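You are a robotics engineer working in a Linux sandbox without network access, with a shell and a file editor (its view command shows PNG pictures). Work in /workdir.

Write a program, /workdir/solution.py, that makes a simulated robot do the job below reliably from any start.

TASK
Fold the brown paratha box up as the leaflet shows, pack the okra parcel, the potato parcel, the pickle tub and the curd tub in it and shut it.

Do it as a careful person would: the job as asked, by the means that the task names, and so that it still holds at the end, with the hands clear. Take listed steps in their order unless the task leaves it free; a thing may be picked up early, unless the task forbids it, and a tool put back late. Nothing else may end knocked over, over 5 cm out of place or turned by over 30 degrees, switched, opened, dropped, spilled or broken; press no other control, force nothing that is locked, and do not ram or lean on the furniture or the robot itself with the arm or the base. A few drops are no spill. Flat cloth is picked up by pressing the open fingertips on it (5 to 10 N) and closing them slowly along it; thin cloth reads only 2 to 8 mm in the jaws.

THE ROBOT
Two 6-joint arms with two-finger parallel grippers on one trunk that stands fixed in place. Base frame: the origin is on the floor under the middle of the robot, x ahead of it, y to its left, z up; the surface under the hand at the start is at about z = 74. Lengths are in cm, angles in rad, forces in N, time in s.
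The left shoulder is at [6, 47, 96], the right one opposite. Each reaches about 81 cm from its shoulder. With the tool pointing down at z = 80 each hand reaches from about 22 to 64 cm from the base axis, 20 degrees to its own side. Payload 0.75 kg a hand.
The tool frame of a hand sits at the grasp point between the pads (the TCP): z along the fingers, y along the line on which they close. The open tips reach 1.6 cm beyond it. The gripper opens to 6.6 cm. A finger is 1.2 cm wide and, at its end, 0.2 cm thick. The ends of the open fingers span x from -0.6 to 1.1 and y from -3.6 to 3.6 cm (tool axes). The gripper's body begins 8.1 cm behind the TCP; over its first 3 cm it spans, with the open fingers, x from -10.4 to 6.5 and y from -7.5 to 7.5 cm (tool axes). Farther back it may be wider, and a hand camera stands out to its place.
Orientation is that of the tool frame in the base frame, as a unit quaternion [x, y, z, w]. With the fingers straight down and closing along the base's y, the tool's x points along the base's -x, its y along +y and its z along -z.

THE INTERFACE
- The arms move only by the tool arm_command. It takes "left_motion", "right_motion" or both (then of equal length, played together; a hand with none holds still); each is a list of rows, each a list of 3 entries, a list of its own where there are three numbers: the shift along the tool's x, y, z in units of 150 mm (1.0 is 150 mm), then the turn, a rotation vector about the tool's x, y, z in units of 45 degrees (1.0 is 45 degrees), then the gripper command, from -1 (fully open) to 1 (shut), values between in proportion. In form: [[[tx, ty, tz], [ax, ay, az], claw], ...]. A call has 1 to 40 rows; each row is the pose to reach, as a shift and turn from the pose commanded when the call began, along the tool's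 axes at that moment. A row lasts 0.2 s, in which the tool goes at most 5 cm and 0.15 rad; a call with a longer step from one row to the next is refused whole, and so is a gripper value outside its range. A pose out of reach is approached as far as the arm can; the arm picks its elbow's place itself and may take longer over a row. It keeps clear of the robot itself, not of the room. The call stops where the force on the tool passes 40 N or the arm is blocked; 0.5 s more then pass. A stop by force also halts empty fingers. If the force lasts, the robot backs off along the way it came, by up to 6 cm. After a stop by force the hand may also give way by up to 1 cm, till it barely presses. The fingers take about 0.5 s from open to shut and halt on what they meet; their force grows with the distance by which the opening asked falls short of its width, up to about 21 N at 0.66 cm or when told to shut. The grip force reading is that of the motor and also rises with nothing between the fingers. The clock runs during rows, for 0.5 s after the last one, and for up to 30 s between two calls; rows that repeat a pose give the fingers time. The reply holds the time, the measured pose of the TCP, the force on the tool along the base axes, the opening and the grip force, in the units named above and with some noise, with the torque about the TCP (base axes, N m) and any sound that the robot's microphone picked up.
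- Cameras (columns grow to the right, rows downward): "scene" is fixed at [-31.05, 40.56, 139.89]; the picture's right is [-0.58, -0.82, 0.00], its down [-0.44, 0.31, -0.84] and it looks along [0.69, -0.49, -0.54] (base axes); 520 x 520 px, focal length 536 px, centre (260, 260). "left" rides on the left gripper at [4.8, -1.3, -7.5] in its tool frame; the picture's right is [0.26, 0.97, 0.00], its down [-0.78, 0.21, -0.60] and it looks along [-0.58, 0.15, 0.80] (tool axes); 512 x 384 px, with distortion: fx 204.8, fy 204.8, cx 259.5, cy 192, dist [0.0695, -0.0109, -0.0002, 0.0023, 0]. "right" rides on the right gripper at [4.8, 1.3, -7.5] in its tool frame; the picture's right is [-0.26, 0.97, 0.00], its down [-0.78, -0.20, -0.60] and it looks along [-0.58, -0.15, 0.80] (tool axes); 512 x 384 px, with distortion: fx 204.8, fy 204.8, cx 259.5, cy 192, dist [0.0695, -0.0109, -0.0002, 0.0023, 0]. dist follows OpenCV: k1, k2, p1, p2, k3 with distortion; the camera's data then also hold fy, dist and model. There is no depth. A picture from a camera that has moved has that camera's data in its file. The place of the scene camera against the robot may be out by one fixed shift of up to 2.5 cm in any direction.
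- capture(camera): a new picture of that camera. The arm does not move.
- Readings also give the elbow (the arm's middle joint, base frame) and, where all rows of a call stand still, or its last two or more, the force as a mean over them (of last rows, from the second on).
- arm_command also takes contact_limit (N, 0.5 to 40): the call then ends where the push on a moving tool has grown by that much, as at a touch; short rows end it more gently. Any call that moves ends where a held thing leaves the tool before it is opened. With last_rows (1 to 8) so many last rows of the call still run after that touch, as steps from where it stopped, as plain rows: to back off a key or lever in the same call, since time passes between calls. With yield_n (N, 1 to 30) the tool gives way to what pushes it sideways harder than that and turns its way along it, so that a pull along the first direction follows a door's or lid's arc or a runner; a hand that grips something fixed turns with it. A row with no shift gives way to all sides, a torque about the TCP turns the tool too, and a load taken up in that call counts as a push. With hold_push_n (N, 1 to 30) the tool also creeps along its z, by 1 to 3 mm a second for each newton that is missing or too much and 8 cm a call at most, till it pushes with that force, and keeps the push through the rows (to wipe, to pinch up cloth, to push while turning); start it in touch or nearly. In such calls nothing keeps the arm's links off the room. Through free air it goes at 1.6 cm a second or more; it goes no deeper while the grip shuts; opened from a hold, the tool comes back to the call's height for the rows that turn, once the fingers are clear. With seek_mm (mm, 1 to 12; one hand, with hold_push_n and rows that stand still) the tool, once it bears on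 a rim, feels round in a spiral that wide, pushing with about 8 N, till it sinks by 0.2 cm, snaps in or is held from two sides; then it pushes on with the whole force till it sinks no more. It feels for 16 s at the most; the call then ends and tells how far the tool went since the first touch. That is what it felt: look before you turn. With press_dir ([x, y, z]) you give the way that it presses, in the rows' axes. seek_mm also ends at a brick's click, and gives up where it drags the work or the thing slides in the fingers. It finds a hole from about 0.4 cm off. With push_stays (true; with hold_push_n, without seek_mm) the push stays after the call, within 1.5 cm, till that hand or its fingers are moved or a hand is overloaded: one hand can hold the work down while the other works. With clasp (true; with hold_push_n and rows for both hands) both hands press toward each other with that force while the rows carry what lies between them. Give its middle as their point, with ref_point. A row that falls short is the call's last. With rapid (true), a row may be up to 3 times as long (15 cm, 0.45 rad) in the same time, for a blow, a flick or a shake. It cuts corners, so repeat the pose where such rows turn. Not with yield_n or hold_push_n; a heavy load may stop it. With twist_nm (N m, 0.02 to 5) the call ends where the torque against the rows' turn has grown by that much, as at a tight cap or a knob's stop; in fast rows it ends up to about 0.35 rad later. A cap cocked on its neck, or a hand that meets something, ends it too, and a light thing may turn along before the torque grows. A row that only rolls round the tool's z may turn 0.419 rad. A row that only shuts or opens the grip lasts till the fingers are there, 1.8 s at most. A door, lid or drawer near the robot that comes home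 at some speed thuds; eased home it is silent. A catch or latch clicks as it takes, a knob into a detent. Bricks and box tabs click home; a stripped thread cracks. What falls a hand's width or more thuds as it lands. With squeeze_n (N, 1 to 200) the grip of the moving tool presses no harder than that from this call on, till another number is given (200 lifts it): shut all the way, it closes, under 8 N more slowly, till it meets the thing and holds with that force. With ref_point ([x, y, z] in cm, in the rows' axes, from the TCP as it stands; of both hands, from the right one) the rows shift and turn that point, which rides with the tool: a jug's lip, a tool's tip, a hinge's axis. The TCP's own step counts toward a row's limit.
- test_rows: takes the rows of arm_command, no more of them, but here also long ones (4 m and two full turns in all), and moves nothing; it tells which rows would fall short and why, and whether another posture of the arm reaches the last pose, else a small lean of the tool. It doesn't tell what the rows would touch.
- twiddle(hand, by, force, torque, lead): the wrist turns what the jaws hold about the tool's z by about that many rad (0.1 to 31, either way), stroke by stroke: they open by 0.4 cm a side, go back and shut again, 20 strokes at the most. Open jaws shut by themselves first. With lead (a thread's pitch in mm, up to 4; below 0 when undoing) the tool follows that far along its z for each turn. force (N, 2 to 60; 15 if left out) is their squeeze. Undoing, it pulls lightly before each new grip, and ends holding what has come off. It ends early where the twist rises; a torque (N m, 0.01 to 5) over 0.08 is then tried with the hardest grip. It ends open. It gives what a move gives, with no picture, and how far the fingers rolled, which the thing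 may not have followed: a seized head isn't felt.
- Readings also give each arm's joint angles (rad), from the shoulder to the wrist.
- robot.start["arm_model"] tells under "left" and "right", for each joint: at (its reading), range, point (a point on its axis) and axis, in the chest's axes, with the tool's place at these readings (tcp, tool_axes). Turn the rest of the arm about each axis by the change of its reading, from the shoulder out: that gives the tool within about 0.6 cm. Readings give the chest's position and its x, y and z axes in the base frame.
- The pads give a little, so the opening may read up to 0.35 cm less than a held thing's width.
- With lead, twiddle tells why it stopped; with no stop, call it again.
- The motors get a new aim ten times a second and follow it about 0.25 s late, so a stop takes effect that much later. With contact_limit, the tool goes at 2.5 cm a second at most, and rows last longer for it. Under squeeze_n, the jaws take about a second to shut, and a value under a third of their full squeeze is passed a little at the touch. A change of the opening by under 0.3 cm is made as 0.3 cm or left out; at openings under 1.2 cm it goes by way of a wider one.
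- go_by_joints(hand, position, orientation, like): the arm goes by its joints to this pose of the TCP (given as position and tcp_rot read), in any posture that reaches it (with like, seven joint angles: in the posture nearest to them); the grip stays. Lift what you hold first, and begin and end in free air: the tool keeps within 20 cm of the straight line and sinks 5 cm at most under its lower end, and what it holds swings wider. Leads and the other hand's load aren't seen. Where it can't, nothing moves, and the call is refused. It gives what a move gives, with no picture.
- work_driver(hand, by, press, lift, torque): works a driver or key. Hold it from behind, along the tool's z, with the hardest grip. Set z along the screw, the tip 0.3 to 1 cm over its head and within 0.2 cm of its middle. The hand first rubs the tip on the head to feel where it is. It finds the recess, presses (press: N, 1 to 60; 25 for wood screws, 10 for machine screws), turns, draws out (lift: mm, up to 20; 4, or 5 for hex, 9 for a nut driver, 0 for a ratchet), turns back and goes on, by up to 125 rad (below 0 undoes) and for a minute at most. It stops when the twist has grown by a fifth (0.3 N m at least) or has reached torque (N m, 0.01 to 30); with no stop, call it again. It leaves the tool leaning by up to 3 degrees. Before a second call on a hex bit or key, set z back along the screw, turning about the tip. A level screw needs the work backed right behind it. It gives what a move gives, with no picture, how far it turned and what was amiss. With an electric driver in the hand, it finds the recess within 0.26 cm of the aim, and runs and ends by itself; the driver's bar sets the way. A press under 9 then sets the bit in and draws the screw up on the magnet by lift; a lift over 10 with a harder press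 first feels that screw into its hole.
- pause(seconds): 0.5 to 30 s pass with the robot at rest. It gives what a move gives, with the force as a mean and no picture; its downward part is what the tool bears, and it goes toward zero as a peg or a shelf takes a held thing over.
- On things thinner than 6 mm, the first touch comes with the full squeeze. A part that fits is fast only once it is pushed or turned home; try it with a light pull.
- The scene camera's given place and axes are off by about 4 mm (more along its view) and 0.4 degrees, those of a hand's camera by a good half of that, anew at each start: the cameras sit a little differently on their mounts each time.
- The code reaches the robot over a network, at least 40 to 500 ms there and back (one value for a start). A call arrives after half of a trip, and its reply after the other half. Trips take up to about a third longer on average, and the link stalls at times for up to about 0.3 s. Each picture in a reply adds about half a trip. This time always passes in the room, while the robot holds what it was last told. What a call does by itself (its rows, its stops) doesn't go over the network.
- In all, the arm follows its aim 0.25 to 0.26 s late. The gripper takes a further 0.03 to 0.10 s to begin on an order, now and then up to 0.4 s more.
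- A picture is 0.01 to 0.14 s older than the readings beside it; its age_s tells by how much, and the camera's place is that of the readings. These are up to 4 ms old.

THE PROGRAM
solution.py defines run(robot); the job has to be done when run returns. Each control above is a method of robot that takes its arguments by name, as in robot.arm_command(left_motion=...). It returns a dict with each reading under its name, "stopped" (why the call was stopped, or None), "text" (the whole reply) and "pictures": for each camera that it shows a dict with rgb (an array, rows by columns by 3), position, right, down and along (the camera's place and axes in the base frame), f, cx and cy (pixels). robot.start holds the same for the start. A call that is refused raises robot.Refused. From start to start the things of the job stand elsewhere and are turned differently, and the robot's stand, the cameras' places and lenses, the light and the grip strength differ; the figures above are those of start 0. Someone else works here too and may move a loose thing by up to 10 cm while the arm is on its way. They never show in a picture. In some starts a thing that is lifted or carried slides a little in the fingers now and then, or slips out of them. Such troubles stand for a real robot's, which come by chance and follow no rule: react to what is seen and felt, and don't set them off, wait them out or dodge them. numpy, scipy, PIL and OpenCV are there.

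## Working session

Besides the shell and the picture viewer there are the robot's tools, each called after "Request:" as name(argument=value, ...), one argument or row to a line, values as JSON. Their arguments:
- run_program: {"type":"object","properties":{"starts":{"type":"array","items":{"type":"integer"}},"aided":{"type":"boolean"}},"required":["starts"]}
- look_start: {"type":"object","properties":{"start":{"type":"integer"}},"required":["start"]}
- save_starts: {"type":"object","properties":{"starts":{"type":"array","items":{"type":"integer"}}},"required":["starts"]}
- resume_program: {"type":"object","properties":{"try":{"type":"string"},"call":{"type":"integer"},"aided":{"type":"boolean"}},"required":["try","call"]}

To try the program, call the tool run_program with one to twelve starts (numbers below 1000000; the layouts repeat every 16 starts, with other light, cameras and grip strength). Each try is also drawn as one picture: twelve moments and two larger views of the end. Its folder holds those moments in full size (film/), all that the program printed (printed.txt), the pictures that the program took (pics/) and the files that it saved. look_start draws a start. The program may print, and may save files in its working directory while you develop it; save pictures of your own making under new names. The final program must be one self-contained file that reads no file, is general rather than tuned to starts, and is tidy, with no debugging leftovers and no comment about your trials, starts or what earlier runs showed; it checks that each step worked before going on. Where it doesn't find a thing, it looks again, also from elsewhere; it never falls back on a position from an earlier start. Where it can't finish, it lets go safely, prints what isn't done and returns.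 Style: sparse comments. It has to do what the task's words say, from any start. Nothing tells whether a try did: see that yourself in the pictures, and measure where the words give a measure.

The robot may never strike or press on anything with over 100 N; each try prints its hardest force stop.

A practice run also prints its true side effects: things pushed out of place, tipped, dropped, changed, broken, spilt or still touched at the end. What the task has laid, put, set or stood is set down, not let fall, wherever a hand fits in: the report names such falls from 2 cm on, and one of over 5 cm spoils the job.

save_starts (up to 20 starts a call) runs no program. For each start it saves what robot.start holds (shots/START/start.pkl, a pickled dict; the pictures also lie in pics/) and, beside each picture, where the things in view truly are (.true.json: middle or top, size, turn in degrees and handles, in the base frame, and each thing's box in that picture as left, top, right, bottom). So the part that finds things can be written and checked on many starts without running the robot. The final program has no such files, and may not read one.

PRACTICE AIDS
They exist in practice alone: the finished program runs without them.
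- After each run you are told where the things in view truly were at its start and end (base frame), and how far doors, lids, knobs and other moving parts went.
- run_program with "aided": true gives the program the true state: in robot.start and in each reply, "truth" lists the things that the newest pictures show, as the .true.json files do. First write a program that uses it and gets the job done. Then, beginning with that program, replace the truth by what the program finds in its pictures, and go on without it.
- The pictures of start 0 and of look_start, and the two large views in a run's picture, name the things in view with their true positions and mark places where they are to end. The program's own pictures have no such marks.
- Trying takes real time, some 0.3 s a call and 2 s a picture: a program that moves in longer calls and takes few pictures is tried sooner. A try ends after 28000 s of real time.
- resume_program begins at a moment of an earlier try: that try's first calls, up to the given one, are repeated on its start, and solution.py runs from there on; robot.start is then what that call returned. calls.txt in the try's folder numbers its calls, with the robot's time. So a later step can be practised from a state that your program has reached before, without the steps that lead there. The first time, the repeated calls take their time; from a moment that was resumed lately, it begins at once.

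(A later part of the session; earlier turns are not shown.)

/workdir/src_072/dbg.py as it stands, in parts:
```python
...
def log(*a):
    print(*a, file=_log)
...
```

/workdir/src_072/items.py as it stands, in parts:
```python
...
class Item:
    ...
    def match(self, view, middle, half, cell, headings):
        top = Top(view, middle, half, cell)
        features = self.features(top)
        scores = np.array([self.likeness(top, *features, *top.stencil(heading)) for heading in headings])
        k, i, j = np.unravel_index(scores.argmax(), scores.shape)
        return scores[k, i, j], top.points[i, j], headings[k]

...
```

```bash
cd /workdir/src; cat > f10.py <<'EOF'
import sys,re,glob,collections
for run in sys.argv[1].split(","):
  c=collections.defaultdict(list)
  for d in sorted(glob.glob("/workdir/runs/%03d_start*/log.txt"%int(run))):
    L=open(d).read().split("\n"); ck=0
    for i,l in enumerate(L):
        m=re.match(r"TAKE (\d+) (.*) rest 0 inside (\S+) depth (\S+) skew (\S+)",l)
        if m:
            sh="".join(w[0] for w in m[2].split())
            ang=lambda l:float((re.findall(r" %s=(-?\d+)(?: |$)"%sh,l)+["0"])[0])
            last=0
            for j in range(i+1,len(L)):
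                if L[j][:1].isdigit(): last=ang(L[j])
                if re.match("SEE|BALK|TAKE|CK",L[j]): break
            c[sh].append(last>7)
  print(run,{k:"%d/%d"%(sum(v),len(v)) for k,v in sorted(c.items())})
EOF
python3 f10.py 65,68,72; sed -n '/^146 /,/^BEND/p' ../runs/072_start24/log.txt | cut -c1-200; sed -n '/^43 /,/^BEND/p' ../runs/072_start37/log.txt | cut -c1-200; ls ../runs | awk -F_ '{print $1}' | uniq -c | tr '\n' ' '
```

```text
65 {'fw': '10/19', 'iw': '9/21', 'lf': '8/16', 'llw': '10/22', 'ls': '11/16', 'rlw': '5/19', 'rs': '9/27'}
68 {'fw': '11/19', 'iw': '11/15', 'lf': '7/65', 'llw': '9/32', 'ls': '12/34', 'rlw': '5/24', 'rs': '11/27'}
72 {'fw': '12/12', 'iw': '12/18', 'lf': '9/27', 'llw': '12/17', 'ls': '11/18', 'rlw': '6/110', 'rs': '8/111'}
146 t231.0 r 10 at [28.01 -8.63 75.48] err [-1.54  0.25 -0.27] [-0.7  0.8  2.1] F [-8.9 -5.7 11.8] gap 6.59 1.1 | [39.5, -14.2, 74.1] -17  lbe=-24 lfe=-24 ls=89
147 t232.1 r 2 at [28.04 -8.66 75.41] err [-0.69 -0.04 -0.18] [-0.7  0.5  1.6] F [-1.5 -1.4 16.3] gap 6.55 0.2 | [39.5, -14.2, 74.1] -17  lbe=-24 lfe=-24 ls=89
148 t233.1 r 2 at [28.04 -8.66 75.41] err [-0.71 -0.03 -0.18] [-0.7  0.5  1.6] F [-1.5 -1.4 19.2] gap 6.55 0.6 | [39.5, -14.2, 74.1] -17  lbe=-24 lfe=-24 ls=89
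149 t233.9 r 1 at [28.04 -8.7  75.39] err [-0.71 -0.06 -0.22] [-0.5  0.6  1.2] F [-2.3 -3.1 21. ] gap 6.55 0.3 | [39.5, -14.2, 74.1] -17  lbe=-24 lfe=-24 ls=89
150 t234.7 r 1 at [28.05 -8.69 75.39] err [-0.7  -0.05 -0.23] [-0.8  0.6  1.2] F [-3.5 -4.9 20.7] gap 6.55 0.6 | [39.5, -14.2, 74.1] -17  lbe=-24 lfe=-24 ls=89
151 t235.5 r 1 at [28.07 -8.69 75.39] err [-0.69 -0.05 -0.24] [-0.9  0.3  1.2] F [-4.2 -1.9 20.4] gap 6.51 0.0 | [39.5, -14.2, 74.1] -17  lbe=-24 lfe=-24 ls=89
152 t236.3 r 1 at [28.07 -8.68 75.39] err [-0.71 -0.03 -0.26] [-1.   0.1  1.1] F [-2.8 -1.6 20.3] gap 6.51 0.2 | [39.5, -14.2, 74.1] -17  lbe=-24 lfe=-24 ls=89
153 t237.2 r 1 at [28.11 -8.66 75.44] err [-0.69 -0.01 -0.23] [-0.8  0.4  0.7] F [-5.  -2.9 23.6] gap 6.51 0.1 | [39.5, -14.2, 74.1] -17  lbe=-24 lfe=-24 ls=89
154 t238.4 r 3 at [28.42 -8.77 75.41] err [-0.34 -0.14 -0.26] [-0.7  0.2  0.6] F [-0.5  0.7 22.8] gap 5.89 0.1 | [39.5, -14.2, 74.1] -17  lbe=-24 lfe=-24 ls=89
TAKE 154 right side rest 0 inside 0.7 depth 0.19 skew 0 first 6.5 0.012
155 t239.4 r 2 at [28.04 -8.68 75.43] err [-0.11 -0.23 -0.24] [-0.2  0.1  0.3] F [ 3.8  4.9 12.8] gap 6.59 0.4 | [39.5, -14.2, 74.1] -17  lbe=-24 lfe=-24 ls=89
156 t242.0 r 10 at [ 40.73 -12.65  89.41] err [ 0.11 -0.35 -0.14] [-0.4 -0.5 -0.5] F [-5.7 -3.3 -0.1] gap 6.55 0.0 | [39.5, -14.2, 74.1] -17  lbe=-24 lfe=-24 ls=89
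SEE 157 r1 share 1.00 [ 39.33 -14.44] -17 err [-0.17 -0.24] -0.1 lbe=-0/-24 rs=1/0
158 t244.1 r 6 at [29.68 -8.94 89.43] err [-0.23  0.09 -0.12] [-0.1  0.5  0.4] F [ 2.9  4.4 -0.5] gap 6.55 0.0 | [39.5, -14.2, 74.1] -17  lbe=-24 lfe=-24 ls=89
SEE 159 r2 share 1.00 [ 39.22 -14.45] -17 err [-0.28 -0.25] -0.3 lbe=-0/-24 rs=-0/0
PLAN 159 fold the right side here (0, 2) slack 1.2 room 1.1
160 t246.3 r 5 at [28.02 -8.55 76.55] err [ 0.02 -0.1   0.  ] [-0.1  0.1 -0. ] F [0.7 0.1 1.7] gap 6.55 0.1 | [39.5, -14.2, 74.1] -17  lbe=-24 lfe=-24 ls=89
161 t248.9 r 10 at [27.99 -8.71 75.48] err [-1.53  0.22 -0.27] [-0.9  1.   2.2] F [-8.3 -6.9 11.3] gap 6.59 1.2 | [39.5, -14.2, 74.1] -17  lfe=-24 ls=89
162 t249.9 r 2 at [27.99 -8.77 75.38] err [-0.71 -0.1  -0.21] [-0.6  0.7  1.5] F [-2.3 -1.9 16.1] gap 6.55 0.2 | [39.5, -14.2, 74.1] -17  lfe=-24 ls=89
163 t250.9 r 2 at [27.99 -8.78 75.38] err [-0.73 -0.1  -0.21] [-0.6  0.7  1.5] F [-2.4 -1.  19.4] gap 6.55 0.1 | [39.5, -14.2, 74.1] -17  lfe=-24 ls=89
164 t251.8 r 1 at [28.   -8.79 75.37] err [-0.73 -0.11 -0.24] [-0.5  0.6  1.4] F [-2.4 -2.  21. ] gap 6.55 0.4 | [39.5, -14.2, 74.1] -17  lfe=-24 ls=89
165 t252.6 r 1 at [28.01 -8.78 75.37] err [-0.73 -0.1  -0.25] [-1.   0.6  1.4] F [-4.9 -3.9 21.8] gap 6.55 0.4 | [39.5, -14.2, 74.1] -17  lfe=-24 ls=89
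166 t253.8 r 3 at [28.31 -8.84 75.39] err [-0.4  -0.16 -0.23] [-0.7  0.4  1. ] F [-2.1 -1.1 22.5] gap 5.93 0.0 | [39.5, -14.2, 74.1] -17  lbe=-24 lfe=-24 ls=89
TAKE 166 right side rest 0 inside 0.8 depth 0.23 skew 0 first 6.5 0.004
167 t254.8 r 2 at [28.02 -8.73 75.38] err [-0.06 -0.25 -0.25] [-0.5  0.3  0.4] F [ 3.8  5.1 14. ] gap 6.55 0.6 | [39.5, -14.2, 74.1] -17  lbe=-24 lfe=-24 ls=89
168 t257.4 r 10 at [ 40.75 -12.68  89.42] err [ 0.15 -0.32 -0.13] [-0.5  0.  -0.2] F [-5.8 -2.7 -0.9] gap 6.51 0.0 | [39.5, -14.2, 74.1] -17  lbe=-24 lfe=-24 ls=89
SEE 169 r1 share 1.00 [ 39.36 -14.45] -17 err [-0.14 -0.25] -0.1 lbe=-0/-24 rs=0/0
170 t259.6 r 6 at [29.84 -9.07 89.45] err [-0.09 -0.03 -0.1 ] [-0.2  0.6  0.2] F [ 3.6  4.4 -1.3] gap 6.51 0.1 | [39.5, -14.2, 74.1] -17  lbe=-24 lfe=-24 ls=89
SEE 171 r2 share 1.00 [ 39.24 -14.44] -17 err [-0.26 -0.24] -0.2 lbe=-0/-24 rs=-0/0
PLAN 171 fold the right side here (-10, 2) slack 1.4 room 1.1
172 t261.8 r 5 at [28.04 -8.22 76.74] err [-0.04  0.02  0.06] [-0.3  0.2  0.1] F [0.2 0.9 2.5] gap 6.51 0.1 | [39.5, -14.2, 74.1] -17  lbe=-24 lfe=-24 ls=89
173 t264.4 r 10 at [28.13 -8.51 75.59] err [-1.48  0.21 -0.29] [-0.7  0.7  1.4] F [-8.1 -6.4 11.2] gap 6.59 2.7 | [39.5, -14.2, 74.1] -17  lbe=-24 lfe=-24 ls=89
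174 t265.4 r 2 at [28.12 -8.56 75.54] err [-0.67 -0.1  -0.18] [-0.7  0.3  0.7] F [-1.1 -1.6 10.6] gap 6.51 0.6 | [39.5, -14.2, 74.1] -17  lbe=-24 lfe=-24 ls=89
175 t266.4 r 2 at [28.14 -8.61 75.51] err [-0.69 -0.14 -0.22] [-0.4  0.8  0. ] F [-2.5 -0.9 16.9] gap 6.55 0.4 | [39.5, -14.2, 74.1] -17  lbe=-24 lfe=-24 ls=89
176 t267.3 r 1 at [28.15 -8.61 75.51] err [-0.67 -0.14 -0.23] [-0.5  0.5 -0. ] F [-1.9  0.3 23. ] gap 6.55 0.5 | [39.5, -14.2, 74.1] -17  lbe=-24 lfe=-24 ls=89
177 t268.1 r 1 at [28.15 -8.61 75.5 ] err [-0.67 -0.14 -0.26] [-0.6  0.6  0.1] F [-5.2 -2.6 19.5] gap 6.55 0.2 | [39.5, -14.2, 74.1] -17  lbe=-24 lfe=-24 ls=89
178 t269.3 r 3 at [28.32 -8.67 75.5 ] err [-0.48 -0.2  -0.26] [-0.4  0.5  0.2] F [-2.6 -1.1 24.2] gap 6.04 0.1 | [39.4, -14.2, 74.1] -17  lbe=-24 lfe=-24 ls=89
TAKE 178 right side rest 0 inside 0.9 depth 0.25 skew -10 first 6.5 0.004
179 t270.9 r 2 at [28.1  -8.65 75.49] err [-0.05 -0.38 -0.29] [-0.5  0.1  0.4] F [ 3.   5.9 11.6] gap 6.55 0.1 | [39.5, -14.2, 74.1] -17  lbe=-24 lfe=-24 ls=89
180 t273.5 r 10 at [ 40.81 -11.93  89.59] err [ 0.09 -0.43 -0.09] [-0.5 -0.2 -0.3] F [-5.  -3.3  0.9] gap 6.55 0.1 | [39.5, -14.2, 74.1] -17  lbe=-24 lfe=-24 ls=89
SEE 181 r1 share 1.00 [ 39.29 -14.48] -17 err [-0.21 -0.28] -0.4 lbe=-0/-24 rs=0/0
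182 t275.8 r 7 at [29.75 -8.83 89.66] err [-0.21 -0.01 -0.02] [0.  0.4 0.2] F [ 2.7  4.1 -1.5] gap 6.55 0.0 | [39.5, -14.2, 74.1] -17  lbe=-24 lfe=-24 ls=89
SEE 183 r2 share 1.00 [ 39.19 -14.47] -17 err [-0.31 -0.27] -0.3 lbe=-0/-24 rs=-1/0
PLAN 183 fold the right side here (10, 2) slack 0.9 room 1.1
184 t278.0 r 5 at [27.73 -9.07 76.4 ] err [-0.18 -0.39 -0.15] [-0.5  0.3  0.1] F [-0.8 -1.1  1.1] gap 6.55 0.0 | [39.5, -14.2, 74.1] -17  lfe=-24 ls=89
185 t278.9 r 1 at [27.83 -8.9  76.3 ] err [-0.09 -0.23 -0.25] [-0.4 -0.  -0. ] F [-1.1 -1.8  0.4] gap 6.55 0.0 | [39.5, -14.2, 74.1] -17  lfe=-24 ls=89
186 t279.7 r 1 at [27.97 -8.61 76.53] err [ 0.05  0.06 -0.01] [-0.  -0.2 -0.1] F [-1.8 -3.9  1.1] gap 6.55 0.1 | [39.5, -14.2, 74.1] -17  lbe=-24 lfe=-24 ls=89
187 t282.3 r 10 at [28.19 -8.63 75.5 ] err [-1.25  0.52 -0.24] [-0.2  0.7  1.8] F [-7.2 -2.5  6.6] gap 6.59 1.7 | [39.5, -14.2, 74.1] -17  lbe=-24 lfe=-24 ls=89
188 t283.3 r 2 at [28.16 -8.69 75.42] err [-0.46  0.2  -0.17] [-0.2  0.3  0.6] F [-0.4  2.4  8.7] gap 6.55 0.1 | [39.5, -14.2, 74.1] -17  lbe=-24 lfe=-24 ls=89
189 t284.3 r 2 at [28.17 -8.69 75.4 ] err [-0.47  0.21 -0.19] [-0.   0.4  0.7] F [ 1.1  1.4 18. ] gap 6.55 0.0 | [39.5, -14.2, 74.1] -17  lbe=-24 lfe=-24 ls=89
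190 t285.1 r 1 at [28.18 -8.7  75.38] err [-0.47  0.21 -0.22] [-0.1  0.6  0.6] F [-2.   0.4 19. ] gap 6.51 0.0 | [39.5, -14.2, 74.1] -17  lbe=-24 lfe=-24 ls=89
191 t286.0 r 1 at [28.19 -8.69 75.37] err [-0.48  0.22 -0.25] [-0.3  0.5  0.7] F [-2.2 -2.  21.1] gap 6.51 0.1 | [39.5, -14.2, 74.1] -17  lbe=-24 lfe=-24 ls=89
192 t286.8 r 1 at [28.2  -8.69 75.37] err [-0.48  0.22 -0.26] [-0.4  0.3  0.5] F [-3.5 -2.6 20.3] gap 6.51 0.0 | [39.5, -14.2, 74.1] -17  lbe=-24 lfe=-24 ls=89
193 t287.6 r 1 at [28.2  -8.69 75.37] err [-0.48  0.23 -0.28] [-0.5  0.2  0.5] F [-4.  -2.6 21.2] gap 6.51 0.1 | [39.5, -14.2, 74.1] -17  lbe=-24 lfe=-24 ls=89
194 t288.8 r 3 at [28.44 -8.78 75.38] err [-0.21  0.12 -0.27] [-0.4 -0.   0.4] F [-0.1  2.2 21. ] gap 5.97 0.0 | [39.5, -14.2, 74.1] -17  lbe=-24 lfe=-24 ls=89
TAKE 194 right side rest 0 inside 0.8 depth 0.23 skew 10 first 4.5 0.004
195 t290.3 r 2 at [28.28 -8.77 75.41] err [ 0.16 -0.03 -0.23] [-0.  -0.   0.4] F [ 4.9  6.4 12.5] gap 6.4 0.0 | [39.5, -14.2, 74.1] -17  lbe=-24 lfe=-24 ls=89
196 t293.1 r 10 at [ 40.42 -13.33  89.56] err [ 0.34 -0.21  0.02] [-0.  -0.4 -0.3] F [-7.  -4.4 -0.9] gap 6.47 0.1 | [39.5, -14.2, 74.1] -17  lbe=-24 lfe=-24 ls=89
SEE 197 r1 share 1.00 [ 39.24 -14.41] -17 err [-0.26 -0.21] -0.3 lbe=-0/-24 rs=-2/0
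198 t295.2 r 6 at [29.62 -9.14 89.5 ] err [-0.15  0.05 -0.05] [0.1 0.5 0.3] F [ 3.4  5.2 -0.2] gap 6.47 0.1 | [39.5, -14.2, 74.1] -17  lbe=-24 lfe=-24 ls=89
SEE 199 r2 share 1.00 [ 39.31 -14.43] -17 err [-0.19 -0.23] -0.0 lbe=-0/-24 rs=-2/0
PLAN 199 fold the right side here (-10, 5) slack 2.0 room 1.0
200 t297.4 r 5 at [29.06 -5.36 76.84] err [0.07 0.04 0.16] [-0.   0.   0.3] F [-0.1  1.6  1.5] gap 6.47 0.0 | [39.5, -14.2, 74.1] -17  lbe=-24 lfe=-24 ls=89
201 t300.1 r 10 at [29.11 -5.6  75.6 ] err [-1.42  0.27 -0.28] [-0.8  0.7  1.7] F [-8.6 -6.   9.8] gap 6.55 2.1 | [39.5, -14.2, 74.1] -17  lbe=-24 lfe=-24 ls=89
202 t301.1 r 2 at [29.11 -5.66 75.53] err [-0.58 -0.06 -0.2 ] [-0.7  0.4  0.8] F [-1.4 -1.  11.2] gap 6.47 0.1 | [39.5, -14.2, 74.1] -17  lbe=-24 lfe=-24 ls=89
203 t302.1 r 2 at [29.14 -5.7  75.5 ] err [-0.59 -0.08 -0.23] [-0.5  0.8  0.4] F [-1.  -0.2 17.5] gap 6.51 0.1 | [39.5, -14.2, 74.1] -17  lbe=-24 lfe=-24 ls=89
204 t302.9 r 1 at [29.15 -5.7  75.49] err [-0.57 -0.09 -0.25] [-0.4  0.5  0.4] F [-2.1 -3.1 24.8] gap 6.51 0.4 | [39.5, -14.2, 74.1] -17  lbe=-24 lfe=-24 ls=89
205 t303.7 r 1 at [29.15 -5.71 75.49] err [-0.58 -0.09 -0.27] [-0.5  0.5  0.5] F [-3.7 -4.5 20.4] gap 6.51 1.0 | [39.5, -14.2, 74.1] -17  lbe=-24 lfe=-24 ls=89
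206 t304.5 r 1 at [29.14 -5.71 75.49] err [-0.58 -0.09 -0.28] [-0.6  0.3  0.4] F [-4.6 -3.5 20.4] gap 6.51 0.0 | [39.5, -14.2, 74.1] -17  lbe=-24 lfe=-24 ls=89
207 t305.8 r 3 at [29.36 -5.76 75.47] err [-0.35 -0.14 -0.3 ] [-0.6  0.2  0.4] F [-2.5 -2.8 20.3] gap 6.01 2.1 | [39.5, -14.2, 74.1] -17  lbe=-24 lfe=-24 ls=89
TAKE 207 right side rest 0 inside 0.9 depth 0.28 skew -10 first 6.5 0.012
208 t307.3 r 2 at [29.23 -5.71 75.47] err [ 0.08 -0.26 -0.3 ] [-0.5  0.1  0.3] F [ 4.1  4.2 14.4] gap 6.47 0.1 | [39.6, -14.3, 74.1] -17  lbe=-24 lfe=-24 ls=89
209 t309.9 r 10 at [41.93 -8.93 89.61] err [ 0.28 -0.32 -0.07] [-0.3 -0.4 -0.4] F [-6.4 -4.4  0.9] gap 6.51 0.1 | [39.6, -14.3, 74.1] -17  lbe=-24 lfe=-24 ls=89
SEE 210 r1 share 0.99 [ 39.42 -14.51] -17 err [-0.18 -0.21] -0.1 lbe=-0/-24 rs=-0/0
211 t312.4 r 7 at [30.89 -6.05 89.62] err [-0.06 -0.03 -0.06] [0.  0.2 0.2] F [ 3.6  5.2 -1.2] gap 6.51 0.0 | [39.6, -14.3, 74.1] -17  lbe=-24 lfe=-24 ls=89
SEE 212 r2 share 1.00 [ 39.34 -14.45] -17 err [-0.26 -0.15] -0.1 lbe=-0/-24 rs=-1/0
PLAN 212 fold the right side here (0, 5) slack 1.0 room 1.0
213 t314.6 r 5 at [28.85 -5.74 76.45] err [-0.14 -0.12 -0.1 ] [-0.1 -0.1  0.3] F [-0.7 -1.3  1.5] gap 6.51 0.1 | [39.6, -14.3, 74.1] -17  lbe=-24 lfe=-24 ls=89
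214 t317.2 r 10 at [29.03 -5.98 75.47] err [-1.48  0.12 -0.28] [-1.   0.8  2.2] F [-8.6 -8.8 12.6] gap 6.55 1.9 | [39.6, -14.3, 74.1] -17  lbe=-24 lfe=-24 ls=89
215 t318.2 r 2 at [29.01 -6.02 75.4 ] err [-0.66 -0.19 -0.19] [-1.   0.5  1.5] F [-1.4 -4.  13.3] gap 6.51 0.3 | [39.6, -14.3, 74.1] -17  lbe=-24 lfe=-24 ls=89
216 t319.2 r 2 at [29.02 -6.05 75.38] err [-0.67 -0.21 -0.21] [-0.7  0.9  1.3] F [-1.5 -2.8 21.4] gap 6.51 0.2 | [39.6, -14.3, 74.1] -17  lbe=-24 lfe=-24 ls=89
217 t320.0 r 1 at [29.03 -6.04 75.38] err [-0.67 -0.2  -0.23] [-0.8  0.7  1.3] F [-2.2 -1.3 24.6] gap 6.51 0.8 | [39.6, -14.3, 74.1] -17  lbe=-24 lfe=-24 ls=89
218 t320.8 r 1 at [29.03 -6.05 75.37] err [-0.67 -0.2  -0.26] [-0.9  0.5  1.3] F [-5.9 -6.3 22.1] gap 6.51 0.6 | [39.6, -14.3, 74.1] -17  lbe=-24 lfe=-24 ls=89
219 t321.6 r 1 at [29.03 -6.05 75.37] err [-0.68 -0.2  -0.27] [-0.9  0.3  1.3] F [-5.  -5.5 22.5] gap 6.51 0.2 | [39.6, -14.3, 74.1] -17  lbe=-24 lfe=-24 ls=89
220 t322.4 r 1 at [29.07 -6.03 75.4 ] err [-0.65 -0.18 -0.26] [-0.6  0.5  0.7] F [-4.4 -4.8 21.2] gap 6.47 0.0 | [39.6, -14.3, 74.1] -17  lbe=-24 lfe=-24 ls=89
221 t323.7 r 3 at [29.33 -6.08 75.38] err [-0.36 -0.24 -0.27] [-0.7  0.5  0.3] F [-3.7 -5.  22.4] gap 5.97 0.0 | [39.6, -14.3, 74.1] -17  lbe=-24 lfe=-24 ls=89
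TAKE 221 right side rest 0 inside 0.8 depth 0.21 skew 0 first 6.5 0.012
222 t325.2 r 2 at [29.07 -6.03 75.4 ] err [-0.06 -0.36 -0.26] [-0.5  0.2  0.2] F [ 3.5  4.5 14.4] gap 6.47 1.0 | [39.6, -14.3, 74.1] -17  lbe=-24 lfe=-24 ls=89
223 t327.9 r 10 at [41.81 -9.83 89.43] err [ 0.22 -0.34 -0.12] [-0.3 -0.4 -0.5] F [-6.7 -4.2 -0.3] gap 6.47 0.1 | [39.6, -14.3, 74.1] -17  lbe=-24 lfe=-24 ls=89
SEE 224 r1 share 1.00 [ 39.48 -14.45] -17 err [-0.12 -0.15] -0.0 lbe=-0/-24 rs=0/0
225 t330.1 r 6 at [30.74 -6.26 89.35] err [-0.18 -0.09 -0.2 ] [-0.5  0.3  0.6] F [ 3.4  6.5 -0.2] gap 6.47 0.1 | [39.6, -14.3, 74.1] -17  lbe=-24 lfe=-24 ls=89
SEE 226 r2 share 1.00 [ 39.29 -14.43] -17 err [-0.31 -0.13] -0.2 lbe=-0/-24 rs=-2/0
PLAN 226 fold the right side here (0, 2) slack 1.3 room 1.1
227 t332.3 r 5 at [28.05 -8.55 76.67] err [-0.02 -0.11  0.12] [-0.2  0.1 -0.1] F [0.7 0.1 1.4] gap 6.47 0.0 | [39.6, -14.3, 74.1] -17  lbe=-24 lfe=-24 ls=89
228 t334.9 r 10 at [28.16 -8.77 75.47] err [-1.43  0.15 -0.28] [-0.8  1.   1.7] F [-7.3 -4.8  8.5] gap 6.55 1.6 | [39.6, -14.3, 74.1] -17  lbe=-24 lfe=-24 ls=89
229 t335.9 r 2 at [28.18 -8.78 75.43] err [-0.57 -0.12 -0.17] [-0.7  0.1  1.3] F [-1.8 -0.3 16.9] gap 6.47 0.1 | [39.6, -14.3, 74.1] -17  lbe=-24 lfe=-24 ls=89
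230 t337.0 r 2 at [28.17 -8.83 75.38] err [-0.62 -0.16 -0.21] [-0.4  0.7  1.1] F [-2.3 -1.6 20.7] gap 6.47 0.6 | [39.6, -14.3, 74.1] -17  lbe=-24 lfe=-24 ls=89
231 t337.8 r 1 at [28.17 -8.83 75.38] err [-0.62 -0.15 -0.23] [-0.5  0.6  1.1] F [-3.4 -3.  19.8] gap 6.47 0.4 | [39.6, -14.3, 74.1] -17  lbe=-24 lfe=-24 ls=89
232 t338.6 r 1 at [28.19 -8.82 75.38] err [-0.61 -0.14 -0.24] [-0.9  0.5  1.1] F [-5.7 -5.2 21.4] gap 6.47 0.4 | [39.6, -14.3, 74.1] -17  lbe=-24 lfe=-24 ls=89
233 t340.3 r 3 at [28.55 -8.9  75.38] err [-0.21 -0.24 -0.24] [-0.6  0.3  0.2] F [-1.7 -1.9 23.8] gap 5.77 0.1 | [39.6, -14.3, 74.1] -17  lbe=-24 lfe=-24 ls=89
TAKE 233 right side rest 0 inside 0.6 depth 0.24 skew 0 first 6.5 0.012
234 t341.6 r 3 at [28.19 -8.78 75.36] err [-0.05 -0.28 -0.27] [-0.4  0.2  0.2] F [ 2.4  3.4 15.4] gap 6.47 0.1 | [39.6, -14.3, 74.1] -17  lbe=-24 lfe=-24 ls=89
235 t344.2 r 10 at [ 40.85 -12.71  89.4 ] err [ 0.19 -0.36 -0.15] [-0.5 -0.4 -0.2] F [-6.2 -3.3  0.4] gap 6.51 0.1 | [39.6, -14.3, 74.1] -17  lbe=-24 lfe=-24 ls=89
SEE 236 r1 share 1.00 [ 39.43 -14.5 ] -17 err [-0.17 -0.2 ] -0.3 lbe=-0/-24 rs=0/0
237 t346.3 r 6 at [29.9  -9.06 89.45] err [-0.12  0.01 -0.1 ] [-0.   0.2  0.3] F [ 2.6  5.2 -1.9] gap 6.51 0.1 | [39.6, -14.3, 74.1] -17  lbe=-24 lfe=-24 ls=89
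SEE 238 r2 share 1.00 [ 39.32 -14.48] -17 err [-0.28 -0.18] -0.2 lbe=-0/-24 rs=-1/0
PLAN 238 fold the right side here (-10, 2) slack 1.5 room 1.2
< truncated lines 111-279 >
...0.5] F [ 5.8  8.1 10.1] gap 5.19 0.1 | [39.7, -14.1, 74.1] -17  lfe=-24 ls=89
386 t545.2 r 5 at [35.87 -4.17 75.56] err [ 0.17 -0.24 -0.28] [-0.4  0.   0.4] F [ 2.7  3.3 13.1] gap 3.67 0.1 | [39.7, -14.1, 74.1] -17  lbe=-24 lfe=-24 ls=89
387 t546.6 r 4 at [35.65 -5.   75.54] err [ 0.19 -0.17 -0.25] [-0.1 -0.   0.5] F [ 2.5  2.4 14.9] gap 2.07 0.0 | [39.8, -14.0, 74.1] -17  lbe=-24 lfe=-24 ls=89 MOVED pickle tub [49.5, 10.8, 76.0] y144
388 t549.6 r 9 at [35.06 -5.87 75.46] err [ 0.23 -0.19 -0.27] [-0.1 -0.3  0.6] F [ 1.7  1.9 14.5] gap 0.35 0.1 | [39.8, -14.0, 74.1] -17  lbe=-24 lfe=-24 ls=89 MOVED okra parcel [56.6, 20.9, 75.7] y14
389 t553.6 r 17 at [35.9  -2.63 83.37] err [-0.1   0.06 -0.39] [-0.1  0.2  0.2] F [ 1.  -0.1 -2.9] gap 6.12 0.1 | [39.8, -14.0, 74.1] -17  lfe=-24 ls=89
390 t556.6 r 12 at [32.55 -2.87 89.7 ] err [ 0.06  0.08 -0.08] [ 0.1 -0.2  0.2] F [ 1.5  3.  -2. ] gap 6.51 0.1 | [39.8, -14.0, 74.1] -17  lbe=-24 lfe=-24 ls=89
SEE 391 r1 share 1.00 [ 39.43 -14.18] -18 err [-0.37 -0.18] -0.7 lbe=-0/-24 rs=-5/0 rfe=6/0
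392 t558.8 r 6 at [ 41.32 -10.84  89.7 ] err [ 0.26 -0.4  -0.08] [-0.4 -0.2 -0.2] F [-5.5 -3.3 -0.3] gap 6.51 0.1 | [39.8, -14.0, 74.1] -17  lbe=-24 lfe=-24 ls=89
SEE 393 r2 share 1.00 [ 39.38 -14.21] -18 err [-0.42 -0.21] -0.8 lbe=-0/-24 rs=-3/0 rfe=2/0
394 t561.4 r 6 at [32.29 -2.83 89.56] err [-0.22 -0.04 -0.22] [0.1 0.2 0.5] F [ 4.5  6.9 -0.7] gap 6.51 0.1 | [39.8, -14.0, 74.1] -17  lbe=-24 lfe=-24 ls=89
SEE 395 r3 share 1.00 [ 39.47 -14.16] -18 err [-0.33 -0.16] -0.6 lbe=-0/-24
PLAN 395 turn in the right front ear here (0, 1) slack 2.0 room 0.9
396 t563.3 r 5 at [32.58 -2.99 76.78] err [ 0.02 -0.22  0.01] [-0.   0.1  0.3] F [0.9 1.8 2. ] gap 6.51 0.1 | [39.8, -14.0, 74.1] -17  lfe=-24 ls=89
397 t564.3 r 2 at [32.49 -3.18 75.67] err [-0.07 -0.41 -0.28] [-0.5  0.4 -0.2] F [-0.3  0.6 10.8] gap 6.51 0.0 | [39.8, -14.0, 74.1] -17  lfe=-24 ls=89
398 t565.3 r 2 at [32.52 -3.19 75.64] err [-0.04 -0.42 -0.3 ] [-0.4  0.3 -0.3] F [ 1.3  0.3 21.5] gap 6.51 0.0 | [39.8, -14.0, 74.1] -17  lfe=-24 ls=89
399 t568.1 r 10 at [34.07 -2.5  75.64] err [ 0.05 -0.44 -0.31] [-0.6  0.3  0.3] F [-2.7 -5.1 24.6] gap 6.51 0.8 | [39.8, -14.0, 74.1] -17  lfe=-24 ls=89
400 t570.0 r 6 at [34.9  -2.67 75.63] err [ 0.04 -0.45 -0.3 ] [-0.6  0.2  0.8] F [ 1.4  2.1 20.9] gap 6.16 0.0 | [39.8, -14.0, 74.1] -17  lfe=-24 ls=89
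401 t571.8 r 6 at [35.58 -3.46 75.6 ] err [ 0.05 -0.6  -0.3 ] [-0.5  0.1  0.7] F [ 3.3  5.4 11.2] gap 5.03 0.0 | [39.8, -14.0, 74.1] -17  lfe=-24 ls=89
402 t573.4 r 5 at [35.89 -4.29 75.54] err [ 0.11 -0.52 -0.3 ] [-0.6 -0.   0.7] F [ 1.   0.6 11.8] gap 3.71 0.6 | [39.8, -14.0, 74.1] -17  lbe=-24 lfe=-24 ls=89
403 t574.8 r 4 at [35.67 -5.16 75.53] err [ 0.15 -0.49 -0.26] [-0.2 -0.2  0.1] F [ 1.8  2.6 14.5] gap 2.11 0.1 | [39.8, -13.9, 74.1] -17  lbe=-24 lfe=-24 ls=88
404 t577.8 r 9 at [35.03 -6.1  75.44] err [ 0.14 -0.58 -0.29] [-0.4  0.1  0.7] F [ 1.8  0.5 16.1] gap 0.31 0.2 | [39.8, -13.9, 74.1] -18  lbe=-24 lfe=-24 ls=88
405 t581.8 r 17 at [36.05 -2.73 83.44] err [-0.03 -0.21 -0.32] [-0.5  0.1  0.1] F [ 0.2  1.4 -3.2] gap 6.12 0.1 | [39.8, -13.9, 74.1] -18  lfe=-24 ls=88
406 t584.9 r 12 at [32.72 -2.83 89.7 ] err [ 0.16 -0.06 -0.07] [-0.1 -0.  -0.3] F [ 3.1  2.7 -2.3] gap 6.51 0.0 | [39.8, -13.9, 74.1] -18  lbe=-24 lfe=-24 ls=88
SEE 407 r1 share 1.00 [ 39.47 -14.04] -18 err [-0.33 -0.14] 0.1 lbe=-0/-24 rs=-5/0 rfe=6/0
408 t587.1 r 6 at [ 41.43 -10.79  89.76] err [ 0.31 -0.48 -0.02] [-0.4 -0.5 -0.1] F [-4.  -3.5  0.1] gap 6.51 0.1 | [39.8, -13.9, 74.1] -18  lbe=-24 lfe=-24 ls=88
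SEE 409 r2 share 1.00 [ 39.43 -14.07] -18 err [-0.37 -0.17] -0.1 lbe=-0/-24 rs=-3/0 rfe=2/0
410 t589.5 r 6 at [32.3  -2.64 89.61] err [-0.33 -0.02 -0.16] [-0.2  0.6  0.3] F [ 4.4  6.3 -1.9] gap 6.51 0.2 | [39.8, -13.9, 74.1] -18  lfe=-24 ls=88
SEE 411 r3 share 1.00 [ 39.54 -14.06] -18 err [-0.26 -0.16] 0.1 lbe=-0/-24
PLAN 411 turn in the right front ear here (0, 1) slack 2.0 room 0.8
412 t591.4 r 5 at [32.58 -3.01 76.78] err [-0.11 -0.38  0.01] [-0.2  0.2  0.2] F [-1.2 -1.   2.1] gap 6.51 0.1 | [39.8, -13.9, 74.1] -18  lfe=-24 ls=88
413 t592.2 r 1 at [32.59 -3.03 76.3 ] err [-0.1  -0.4  -0.48] [-0.6  0.5  0.2] F [-2.5 -4.7  0.9] gap 6.51 0.0 | [39.8, -13.9, 74.1] -18  lfe=-24 ls=88
414 t593.1 r 1 at [32.6  -2.87 76.33] err [-0.09 -0.23 -0.44] [-0.3  0.3  0.2] F [-1.   0.  -2.2] gap 6.51 0.0 | [39.8, -13.9, 74.1] -18  lfe=-24 ls=88
415 t593.9 r 1 at [32.75 -2.59 76.57] err [ 0.06  0.04 -0.2 ] [0.1 0.  0.3] F [ 0.7  0.5 -4.4] gap 6.51 0.1 | [39.8, -13.9, 74.1] -18  lfe=-24 ls=88
416 t594.9 r 2 at [32.74 -2.53 75.85] err [ 0.05  0.11 -0.1 ] [0.2 0.1 0.1] F [-1.  -1.   1.8] gap 6.51 0.0 | [39.8, -13.9, 74.1] -18  lfe=-24 ls=88
417 t595.9 r 2 at [32.73 -2.6  75.67] err [ 0.04  0.04 -0.27] [ 0.  -0.1  0.2] F [-0.5 -0.3 16.8] gap 6.51 0.1 | [39.8, -13.9, 74.1] -18  lfe=-24 ls=88
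418 t598.5 r 10 at [34.27 -2.   75.67] err [ 0.12 -0.08 -0.28] [-0.1 -0.3  1. ] F [ 0.3  0.  21.9] gap 6.51 0.1 | [39.8, -13.9, 74.1] -18  lfe=-24 ls=88
419 t600.4 r 6 at [35.09 -2.16 75.65] err [ 0.11 -0.06 -0.28] [-0.2 -0.2  1.3] F [-0.8 -2.  19.9] gap 6.2 0.0 | [39.8, -13.9, 74.1] -18  lfe=-24 ls=88
420 t602.2 r 6 at [35.83 -2.97 75.64] err [ 0.16 -0.23 -0.25] [ 0.  -0.2  0.6] F [4.8 6.2 9.1] gap 4.99 0.2 | [39.8, -13.9, 74.1] -18  lfe=-24 ls=88
421 t603.8 r 5 at [36.12 -3.84 75.61] err [ 0.22 -0.18 -0.24] [-0.  -0.4  0.5] F [ 3.2  3.9 11.5] gap 3.74 0.1 | [39.8, -13.9, 74.1] -18  lbe=-24 lfe=-24 ls=88
422 t605.4 r 4 at [35.94 -4.66 75.52] err [ 0.3  -0.11 -0.27] [ 0.  -0.3  0.2] F [ 2.9  4.3 12.7] gap 2.03 0.1 | [39.8, -13.8, 74.1] -18  lbe=-24 lfe=-24 ls=88 MOVED pickle tub [49.7, 10.8, 76.0] y144
423 t608.8 r 9 at [35.37 -5.53 75.45] err [ 0.37 -0.14 -0.27] [ 0.4 -0.4  0.1] F [-1.3 -1.  16.2] gap 0.43 0.1 | [39.9, -13.7, 74.1] -18  lbe=-24 lfe=-24 ls=88 MOVED curd tub [43.9, 15.0, 76.0] y145 t
424 t612.8 r 17 at [36.26 -2.33 83.73] err [ 0.05  0.07 -0.03] [ 0.4 -0.4  0.1] F [ 1.5  0.  -3.1] gap 6.08 0.1 | [39.9, -13.7, 74.1] -18  lfe=-24 ls=88 MOVED order tray [51.1, 19.0, 74.7] y144 t0
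425 t615.8 r 12 at [32.74 -2.54 89.83] err [0.05 0.1  0.06] [ 0.1 -0.1 -0.1] F [ 2.   3.2 -2.3] gap 6.47 0.0 | [39.9, -13.7, 74.1] -18  lfe=-24 ls=88
SEE 426 r1 share 1.00 [ 39.53 -13.85] -18 err [-0.37 -0.15] -0.4 lbe=-0/-24 rs=-5/0 rfe=5/0
427 t618.1 r 6 at [ 41.41 -10.61  89.79] err [ 0.2  -0.49  0.01] [-0.3 -0.4 -0.4] F [-0.3  0.9  0.9] gap 6.47 0.0 | [39.9, -13.7, 74.1] -18  lbe=-24 lfe=-24 ls=88
SEE 428 r2 share 1.00 [ 39.46 -13.88] -19 err [-0.44 -0.18] -0.6 lbe=-0/-24 rs=-3/0 rfe=2/0
429 t620.5 r 6 at [32.32 -2.36 89.65] err [-0.43  0.02 -0.13] [-0.2  0.4  0.5] F [ 4.4  6.7 -0.6] gap 6.47 0.1 | [39.9, -13.7, 74.1] -18  lfe=-24 ls=88
SEE 430 r3 share 1.00 [ 39.57 -13.87] -18 err [-0.33 -0.17] -0.4 lbe=-0/-24
FAIL 430 ears Trouble('could not turn in the right front ear')
BALK 430 ['  File "solution.py", line 2015, in easiest_first', '    shop.carry_out(work)', '    ~~~~~~~~~~~~~~^^^^^^', '  File "solution.py", line 1165, in carry_out']
CK 3 call 430 t 620 real 1294 next inner_wall
PLAN 430 fold the inner wall here (-10, 0) slack -2.4 room 2.3 -> [ 40.   -20.    -4.01] (0, 0, 1)
431 t624.6 r 6 at [ 49.   -17.02  89.65] err [ 0.2 -0.5  0.1] [-0.1 -0.1 -0.6] F [-5.8 -3.7 -1. ] gap 6.47 0.1 | [39.9, -13.7, 74.1] -18  lbe=-24 lfe=-24 ls=88
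SEE 432 r1 share 0.96 [ 39.95 -14.15] -18 err [ 0.05 -0.45] 0.5 lbe=-0/-24
433 t626.2 r 4 at [ 49.31 -16.88  77.18] err [ 0.09 -0.22  0.13] [-0.2  0.1  0.1] F [0.4 1.2 1.9] gap 4.99 0.1 | [39.9, -13.7, 74.1] -18  lbe=-24 lfe=-24 ls=88
434 t627.0 r 1 at [ 49.22 -16.77  76.97] err [ 0.   -0.11 -0.08] [-0.1 -0.   0.1] F [-0.1 -0.3  1.8] gap 4.99 0.1 | [39.9, -13.7, 74.1] -18  lbe=-24 lfe=-24 ls=88
435 t628.0 r 1 at [ 49.15 -16.73  76.85] err [-0.07 -0.07 -0.2 ] [-0.3  0.1  0.4] F [-1.9 -1.4  4.5] gap 0.08 32.4 | [40.1, -13.8, 74.1] -17  lbe=-24 lfe=-24 ls=90 MOVED potato parcel [51.2, 24.8, 75.
436 t629.3 r 3 at [ 49.14 -16.72  76.85] err [-0.08 -0.06 -0.2 ] [-0.3  0.1  0.4] F [-2.4 -0.9  5.1] gap 0.08 33.7 | [40.1, -13.8, 74.1] -17  lbe=-24 lfe=-24 ls=90
437 t630.7 r 4 at [ 49.54 -20.29  76.87] err [-0.07 -0.02 -0.18] [ 0.2  0.1 -0.5] F [ 7.3  4.5 -1.3] gap 0.08 32.8 | [40.1, -19.5, 74.1] -5  lbe=-24 lfe=-24 ls=90 MOVED okra parcel [56.4, 20.8, 75.6] 
438 t632.1 r 3 at [ 49.47 -20.42  76.8 ] err [-0.14 -0.15 -0.25] [-0.1  0.1  0.1] F [ 5.6  2.6 -2.1] gap 4.95 0.1 | [40.1, -19.5, 74.1] -5  lbe=-24 lfe=-24 ls=89
439 t633.1 r 2 at [ 49.54 -20.38  83.77] err [-0.06 -0.1  -0.28] [-0.1  0.   0.1] F [ 0.9  0.8 -3.5] gap 4.95 0.1 | [40.1, -19.5, 74.1] -5  lbe=-24 lfe=-24 ls=89
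440 t636.8 r 15 at [39.43 -3.67 89.52] err [-0.12 -0.12 -0.03] [ 0.1 -0.2  0.6] F [-5.2 -6.8  0. ] gap 6.47 0.1 | [40.1, -19.5, 74.1] -5  lbe=-24 lfe=-24 ls=89 MOVED order tray [50.8, 19.0, 74.6] y143
SEE 441 r1 share 1.00 [ 39.94 -19.54] -5 err [-0.16 -0.04] 0.4 ls=90/89 lbe=-0/-24
442 t638.7 r 5 at [39.72 -1.43 76.36] err [-0.1  -0.35 -0.19] [-0.1  0.   0.3] F [-1.9 -3.3  1.6] gap 6.47 0.1 | [40.1, -19.5, 74.1] -5  lfe=-24 ls=89
443 t639.5 r 1 at [39.66 -1.52 75.65] err [-0.16 -0.44 -0.9 ] [-0.6  0.4  0.3] F [-5.3 -7.7  2. ] gap 6.47 0.1 | [40.1, -19.5, 74.1] -5  lfe=-24 ls=89
444 t640.3 r 1 at [39.89 -0.99 76.71] err [0.07 0.09 0.16] [-0.2  0.1  0.3] F [-1.3 -1.7 -1.1] gap 6.47 0.1 | [40.1, -19.5, 74.1] -5  lfe=-24 ls=89
445 t642.9 r 10 at [39.34 -2.28 75.44] err [-0.35  0.39 -0.31] [-0.2  0.   0.5] F [6.5 8.1 3.7] gap 6.51 0.6 | [40.1, -19.8, 74.1] -5  lfe=-24 ls=89
446 t643.9 r 2 at [39.35 -2.27 75.37] err [-0.36  0.14 -0.23] [-0.3  0.6  0.6] F [2.9 4.1 6.5] gap 6.44 0.1 | [40.1, -19.8, 74.1] -5  lfe=-24 ls=89
447 t645.0 r 2 at [39.35 -2.29 75.36] err [-0.36  0.17 -0.24] [-0.1  0.6  0.5] F [ 2.7  2.7 10. ] gap 6.44 0.0 | [40.1, -19.8, 74.1] -5  lfe=-24 ls=89
448 t645.8 r 1 at [39.36 -2.29 75.34] err [-0.35  0.17 -0.27] [-0.2  0.4  0.5] F [ 3.   4.5 13.8] gap 6.44 0.0 | [40.1, -19.8, 74.1] -5  lfe=-24 ls=89
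449 t646.6 r 1 at [39.35 -2.3  75.32] err [-0.35  0.16 -0.3 ] [-0.2  0.5  0.5] F [ 3.6  5.4 13.7] gap 6.44 0.0 | [40.1, -19.8, 74.1] -5  lfe=-24 ls=89
450 t647.4 r 1 at [39.35 -2.3  75.32] err [-0.35  0.17 -0.31] [-0.4  0.5  0.5] F [ 3.6  5.4 14.3] gap 6.44 0.1 | [40.1, -19.8, 74.1] -5  lfe=-24 ls=89
451 t648.2 r 1 at [39.35 -2.31 75.32] err [-0.35  0.16 -0.33] [-0.7  0.5  0.5] F [ 3.   4.8 13.7] gap 6.44 0.1 | [40.1, -19.8, 74.1] -5  lfe=-24 ls=89
452 t649.0 r 1 at [39.35 -2.32 75.36] err [-0.35  0.16 -0.31] [-0.3  0.4  0.6] F [ 4.8  6.3 14.7] gap 6.44 0.1 | [40.1, -19.8, 74.1] -5  lfe=-24 ls=89
453 t650.3 r 3 at [39.35 -2.37 75.36] err [-0.36  0.08 -0.31] [-0.2  0.5  0.4] F [-3.  -2.3 16.8] gap 6.4 8.4 | [40.1, -19.8, 74.1] -5  lfe=-24 ls=89
TAKE 453 inner wall rest 0 inside 1.1 depth 0.25 skew 0 first 6.5 0.004
454 t652.4 r 7 at [39.32 -4.68 76.69] err [-0.24 -0.44 -0.59] [-0.2  1.6  0.1] F [-2.4 -3.3 31.3] gap 5.03 0.0 | [40.1, -19.8, 74.1] -5  lfe=-24 ls=89 wt=2
BEND 454 to 20
43 t103.9 l 17 at [ 30.05  37.91 102.21] err [ 0.05 -0.09  0.21] [-0.3 -0.5 -0. ] F [ 4.2 -1.8  1.2] gap 6.6 0.1 | [49.7, -27.2, 74.1] 9  
44 t107.8 r 15 at [ 39.91 -33.61  89.51] err [-0.13 -0.04 -0.04] [-0.3  0.1  0.1] F [-3.3 -1.4  0.8] gap 6.6 0.0 | [49.7, -27.2, 74.1] 9  
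SEE 45 r1 share 1.00 [ 49.76 -27.46] 9 err [ 0.06 -0.26] 0.2 
46 t110.3 r 5 at [ 38.08 -33.97  76.64] err [-0.09  0.03  0.09] [ 0.  -0.   0.1] F [0.  1.3 2.1] gap 6.6 0.1 | [49.7, -27.2, 74.1] 9  
47 t113.2 r 10 at [ 38.35 -33.94  75.53] err [-1.39 -0.21 -0.22] [-0.8  2.   0.2] F [-17.9  -5.7  24.1] gap 6.6 0.4 | [50.0, -27.2, 74.1] 9  
48 t114.4 r 2 at [ 38.38 -33.94  75.55] err [-0.52 -0.06 -0.04] [-0.2  0.8  0.2] F [ 0.5 -0.1  9.1] gap 6.54 0.1 | [50.1, -27.2, 74.1] 9  
49 t115.7 r 2 at [ 38.38 -33.95  75.55] err [-0.55 -0.08 -0.04] [-0.2  0.7  0.2] F [-1.6 -2.1 13.6] gap 6.54 0.1 | [50.1, -27.2, 74.1] 9  
50 t116.8 r 1 at [ 38.4  -33.95  75.54] err [-0.53 -0.08 -0.06] [-0.3  0.6  0.2] F [-7.  -2.1 20.9] gap 6.54 0.0 | [50.1, -27.2, 74.1] 9  
51 t117.9 r 1 at [ 38.42 -33.96  75.55] err [-0.52 -0.09 -0.07] [-0.4  0.8  0.2] F [-7.4 -1.2 22.2] gap 6.53 0.0 | [50.1, -27.2, 74.1] 9  
52 t119.4 r 3 at [ 38.71 -33.89  75.54] err [-0.2  -0.01 -0.08] [-0.1  0.2  0.1] F [ 0.6  0.8 23.3] gap 5.89 0.2 | [50.1, -27.2, 74.1] 9  
TAKE 52 right side rest 0 inside 0.7 depth 0.08 skew 0 first 4.5 0.012
53 t120.6 r 2 at [ 38.35 -33.95  75.55] err [-0.01  0.01 -0.08] [-0.1 -0.   0.2] F [ 7.9  2.1 12.4] gap 6.58 2.3 | [50.1, -27.2, 74.1] 9  
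54 t123.3 r 9 at [ 47.39 -32.61  89.44] err [-0.12 -0.13 -0.11] [-0.2  0.1 -0.1] F [-5.6 -1.2 -0.1] gap 6.51 0.1 | [49.9, -27.2, 74.1] 9  
SEE 55 r1 share 1.00 [ 49.93 -27.48] 9 err [ 0.03 -0.28] 0.1 rs=-0/0
56 t125.7 r 4 at [ 40.17 -33.63  89.53] err [-0.03  0.07 -0.02] [-0.   0.2  0.3] F [ 4.6  1.8 -1.1] gap 6.51 0.0 | [49.9, -27.2, 74.1] 9  
SEE 57 r2 share 1.00 [ 49.95 -27.45] 9 err [ 0.05 -0.25] 0.2 rs=0/0
PLAN 57 fold the right side here (-10, -5) slack 0.7 room 1.3
58 t128.6 r 5 at [ 38.18 -33.79  76.75] err [-0.13 -0.02  0.07] [-0.2 -0.   0.1] F [1.4 1.2 1.8] gap 6.51 0.0 | [49.9, -27.2, 74.1] 9  
59 t131.4 r 10 at [ 38.68 -33.78  75.66] err [-1.2  -0.26 -0.22] [-0.5  2.3 -0.2] F [-14.4  -5.2  21.3] gap 6.58 2.9 | [50.4, -27.1, 74.1] 9  
60 t132.8 r 2 at [ 38.66 -33.77  75.67] err [-0.37 -0.12 -0.05] [-0.2  0.8 -0.2] F [1.2 0.9 9.7] gap 6.6 2.3 | [50.4, -27.1, 74.1] 9  
61 t134.0 r 2 at [ 38.61 -33.77  75.67] err [-0.41 -0.12 -0.05] [-0.2  0.7 -0.1] F [ 3.6  0.  14.1] gap 6.5 0.1 | [50.4, -27.1, 74.1] 9  
62 t135.1 r 1 at [ 38.61 -33.79  75.66] err [-0.47 -0.14 -0.08] [-0.1  0.6 -0.2] F [-4.  -1.3 22.7] gap 6.5 0.0 | [50.4, -27.1, 74.1] 9  
63 t136.2 r 1 at [ 38.66 -33.78  75.67] err [-0.43 -0.13 -0.08] [-0.1  0.8 -0. ] F [-7.  -2.1 22.8] gap 6.43 0.0 | [50.4, -27.1, 74.1] 9  
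64 t137.7 r 3 at [ 38.75 -33.79  75.66] err [-0.29 -0.13 -0.09] [-0.1  0.5 -0. ] F [ 1.3 -0.7 26.2] gap 6.25 2.9 | [50.4, -27.1, 74.1] 9  
TAKE 64 right side rest 0 inside 1.1 depth 0.08 skew -10 first 4.5 0.012
65 t140.0 r 7 at [ 40.93 -33.46  77.08] err [ 0.22 -0.08 -0.29] [ 0.4 -0.7 -0.1] F [ 1.4  0.4 22.6] gap 5.14 0.0 | [50.3, -27.1, 74.1] 9  
BEND 65 to 20
      1 002       1 003       1 004       1 005       1 006       1 007       1 008       1 009       1 010       1 011       1 012       1 013       1 014       1 015       1 016       1 017       1 018       2 019       1 020       1 021       1 022       1 023       1 024       1 025       1 026       1 027       1 028       1 029       1 030       1 031       1 032       1 033       1 034       1 035       1 036       1 037       1 038       1 039       1 040       4 041       1 042       1 043       1 044       1 045       1 046       1 047       1 048       1 049       1 050       1 051       1 052       1 053       1 054       1 055       1 056       1 057       1 058       1 059       1 060       1 061       1 062       8 063       1 064      12 065       6 066       1 067      12 068       1 069       6 071      12 072 
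```

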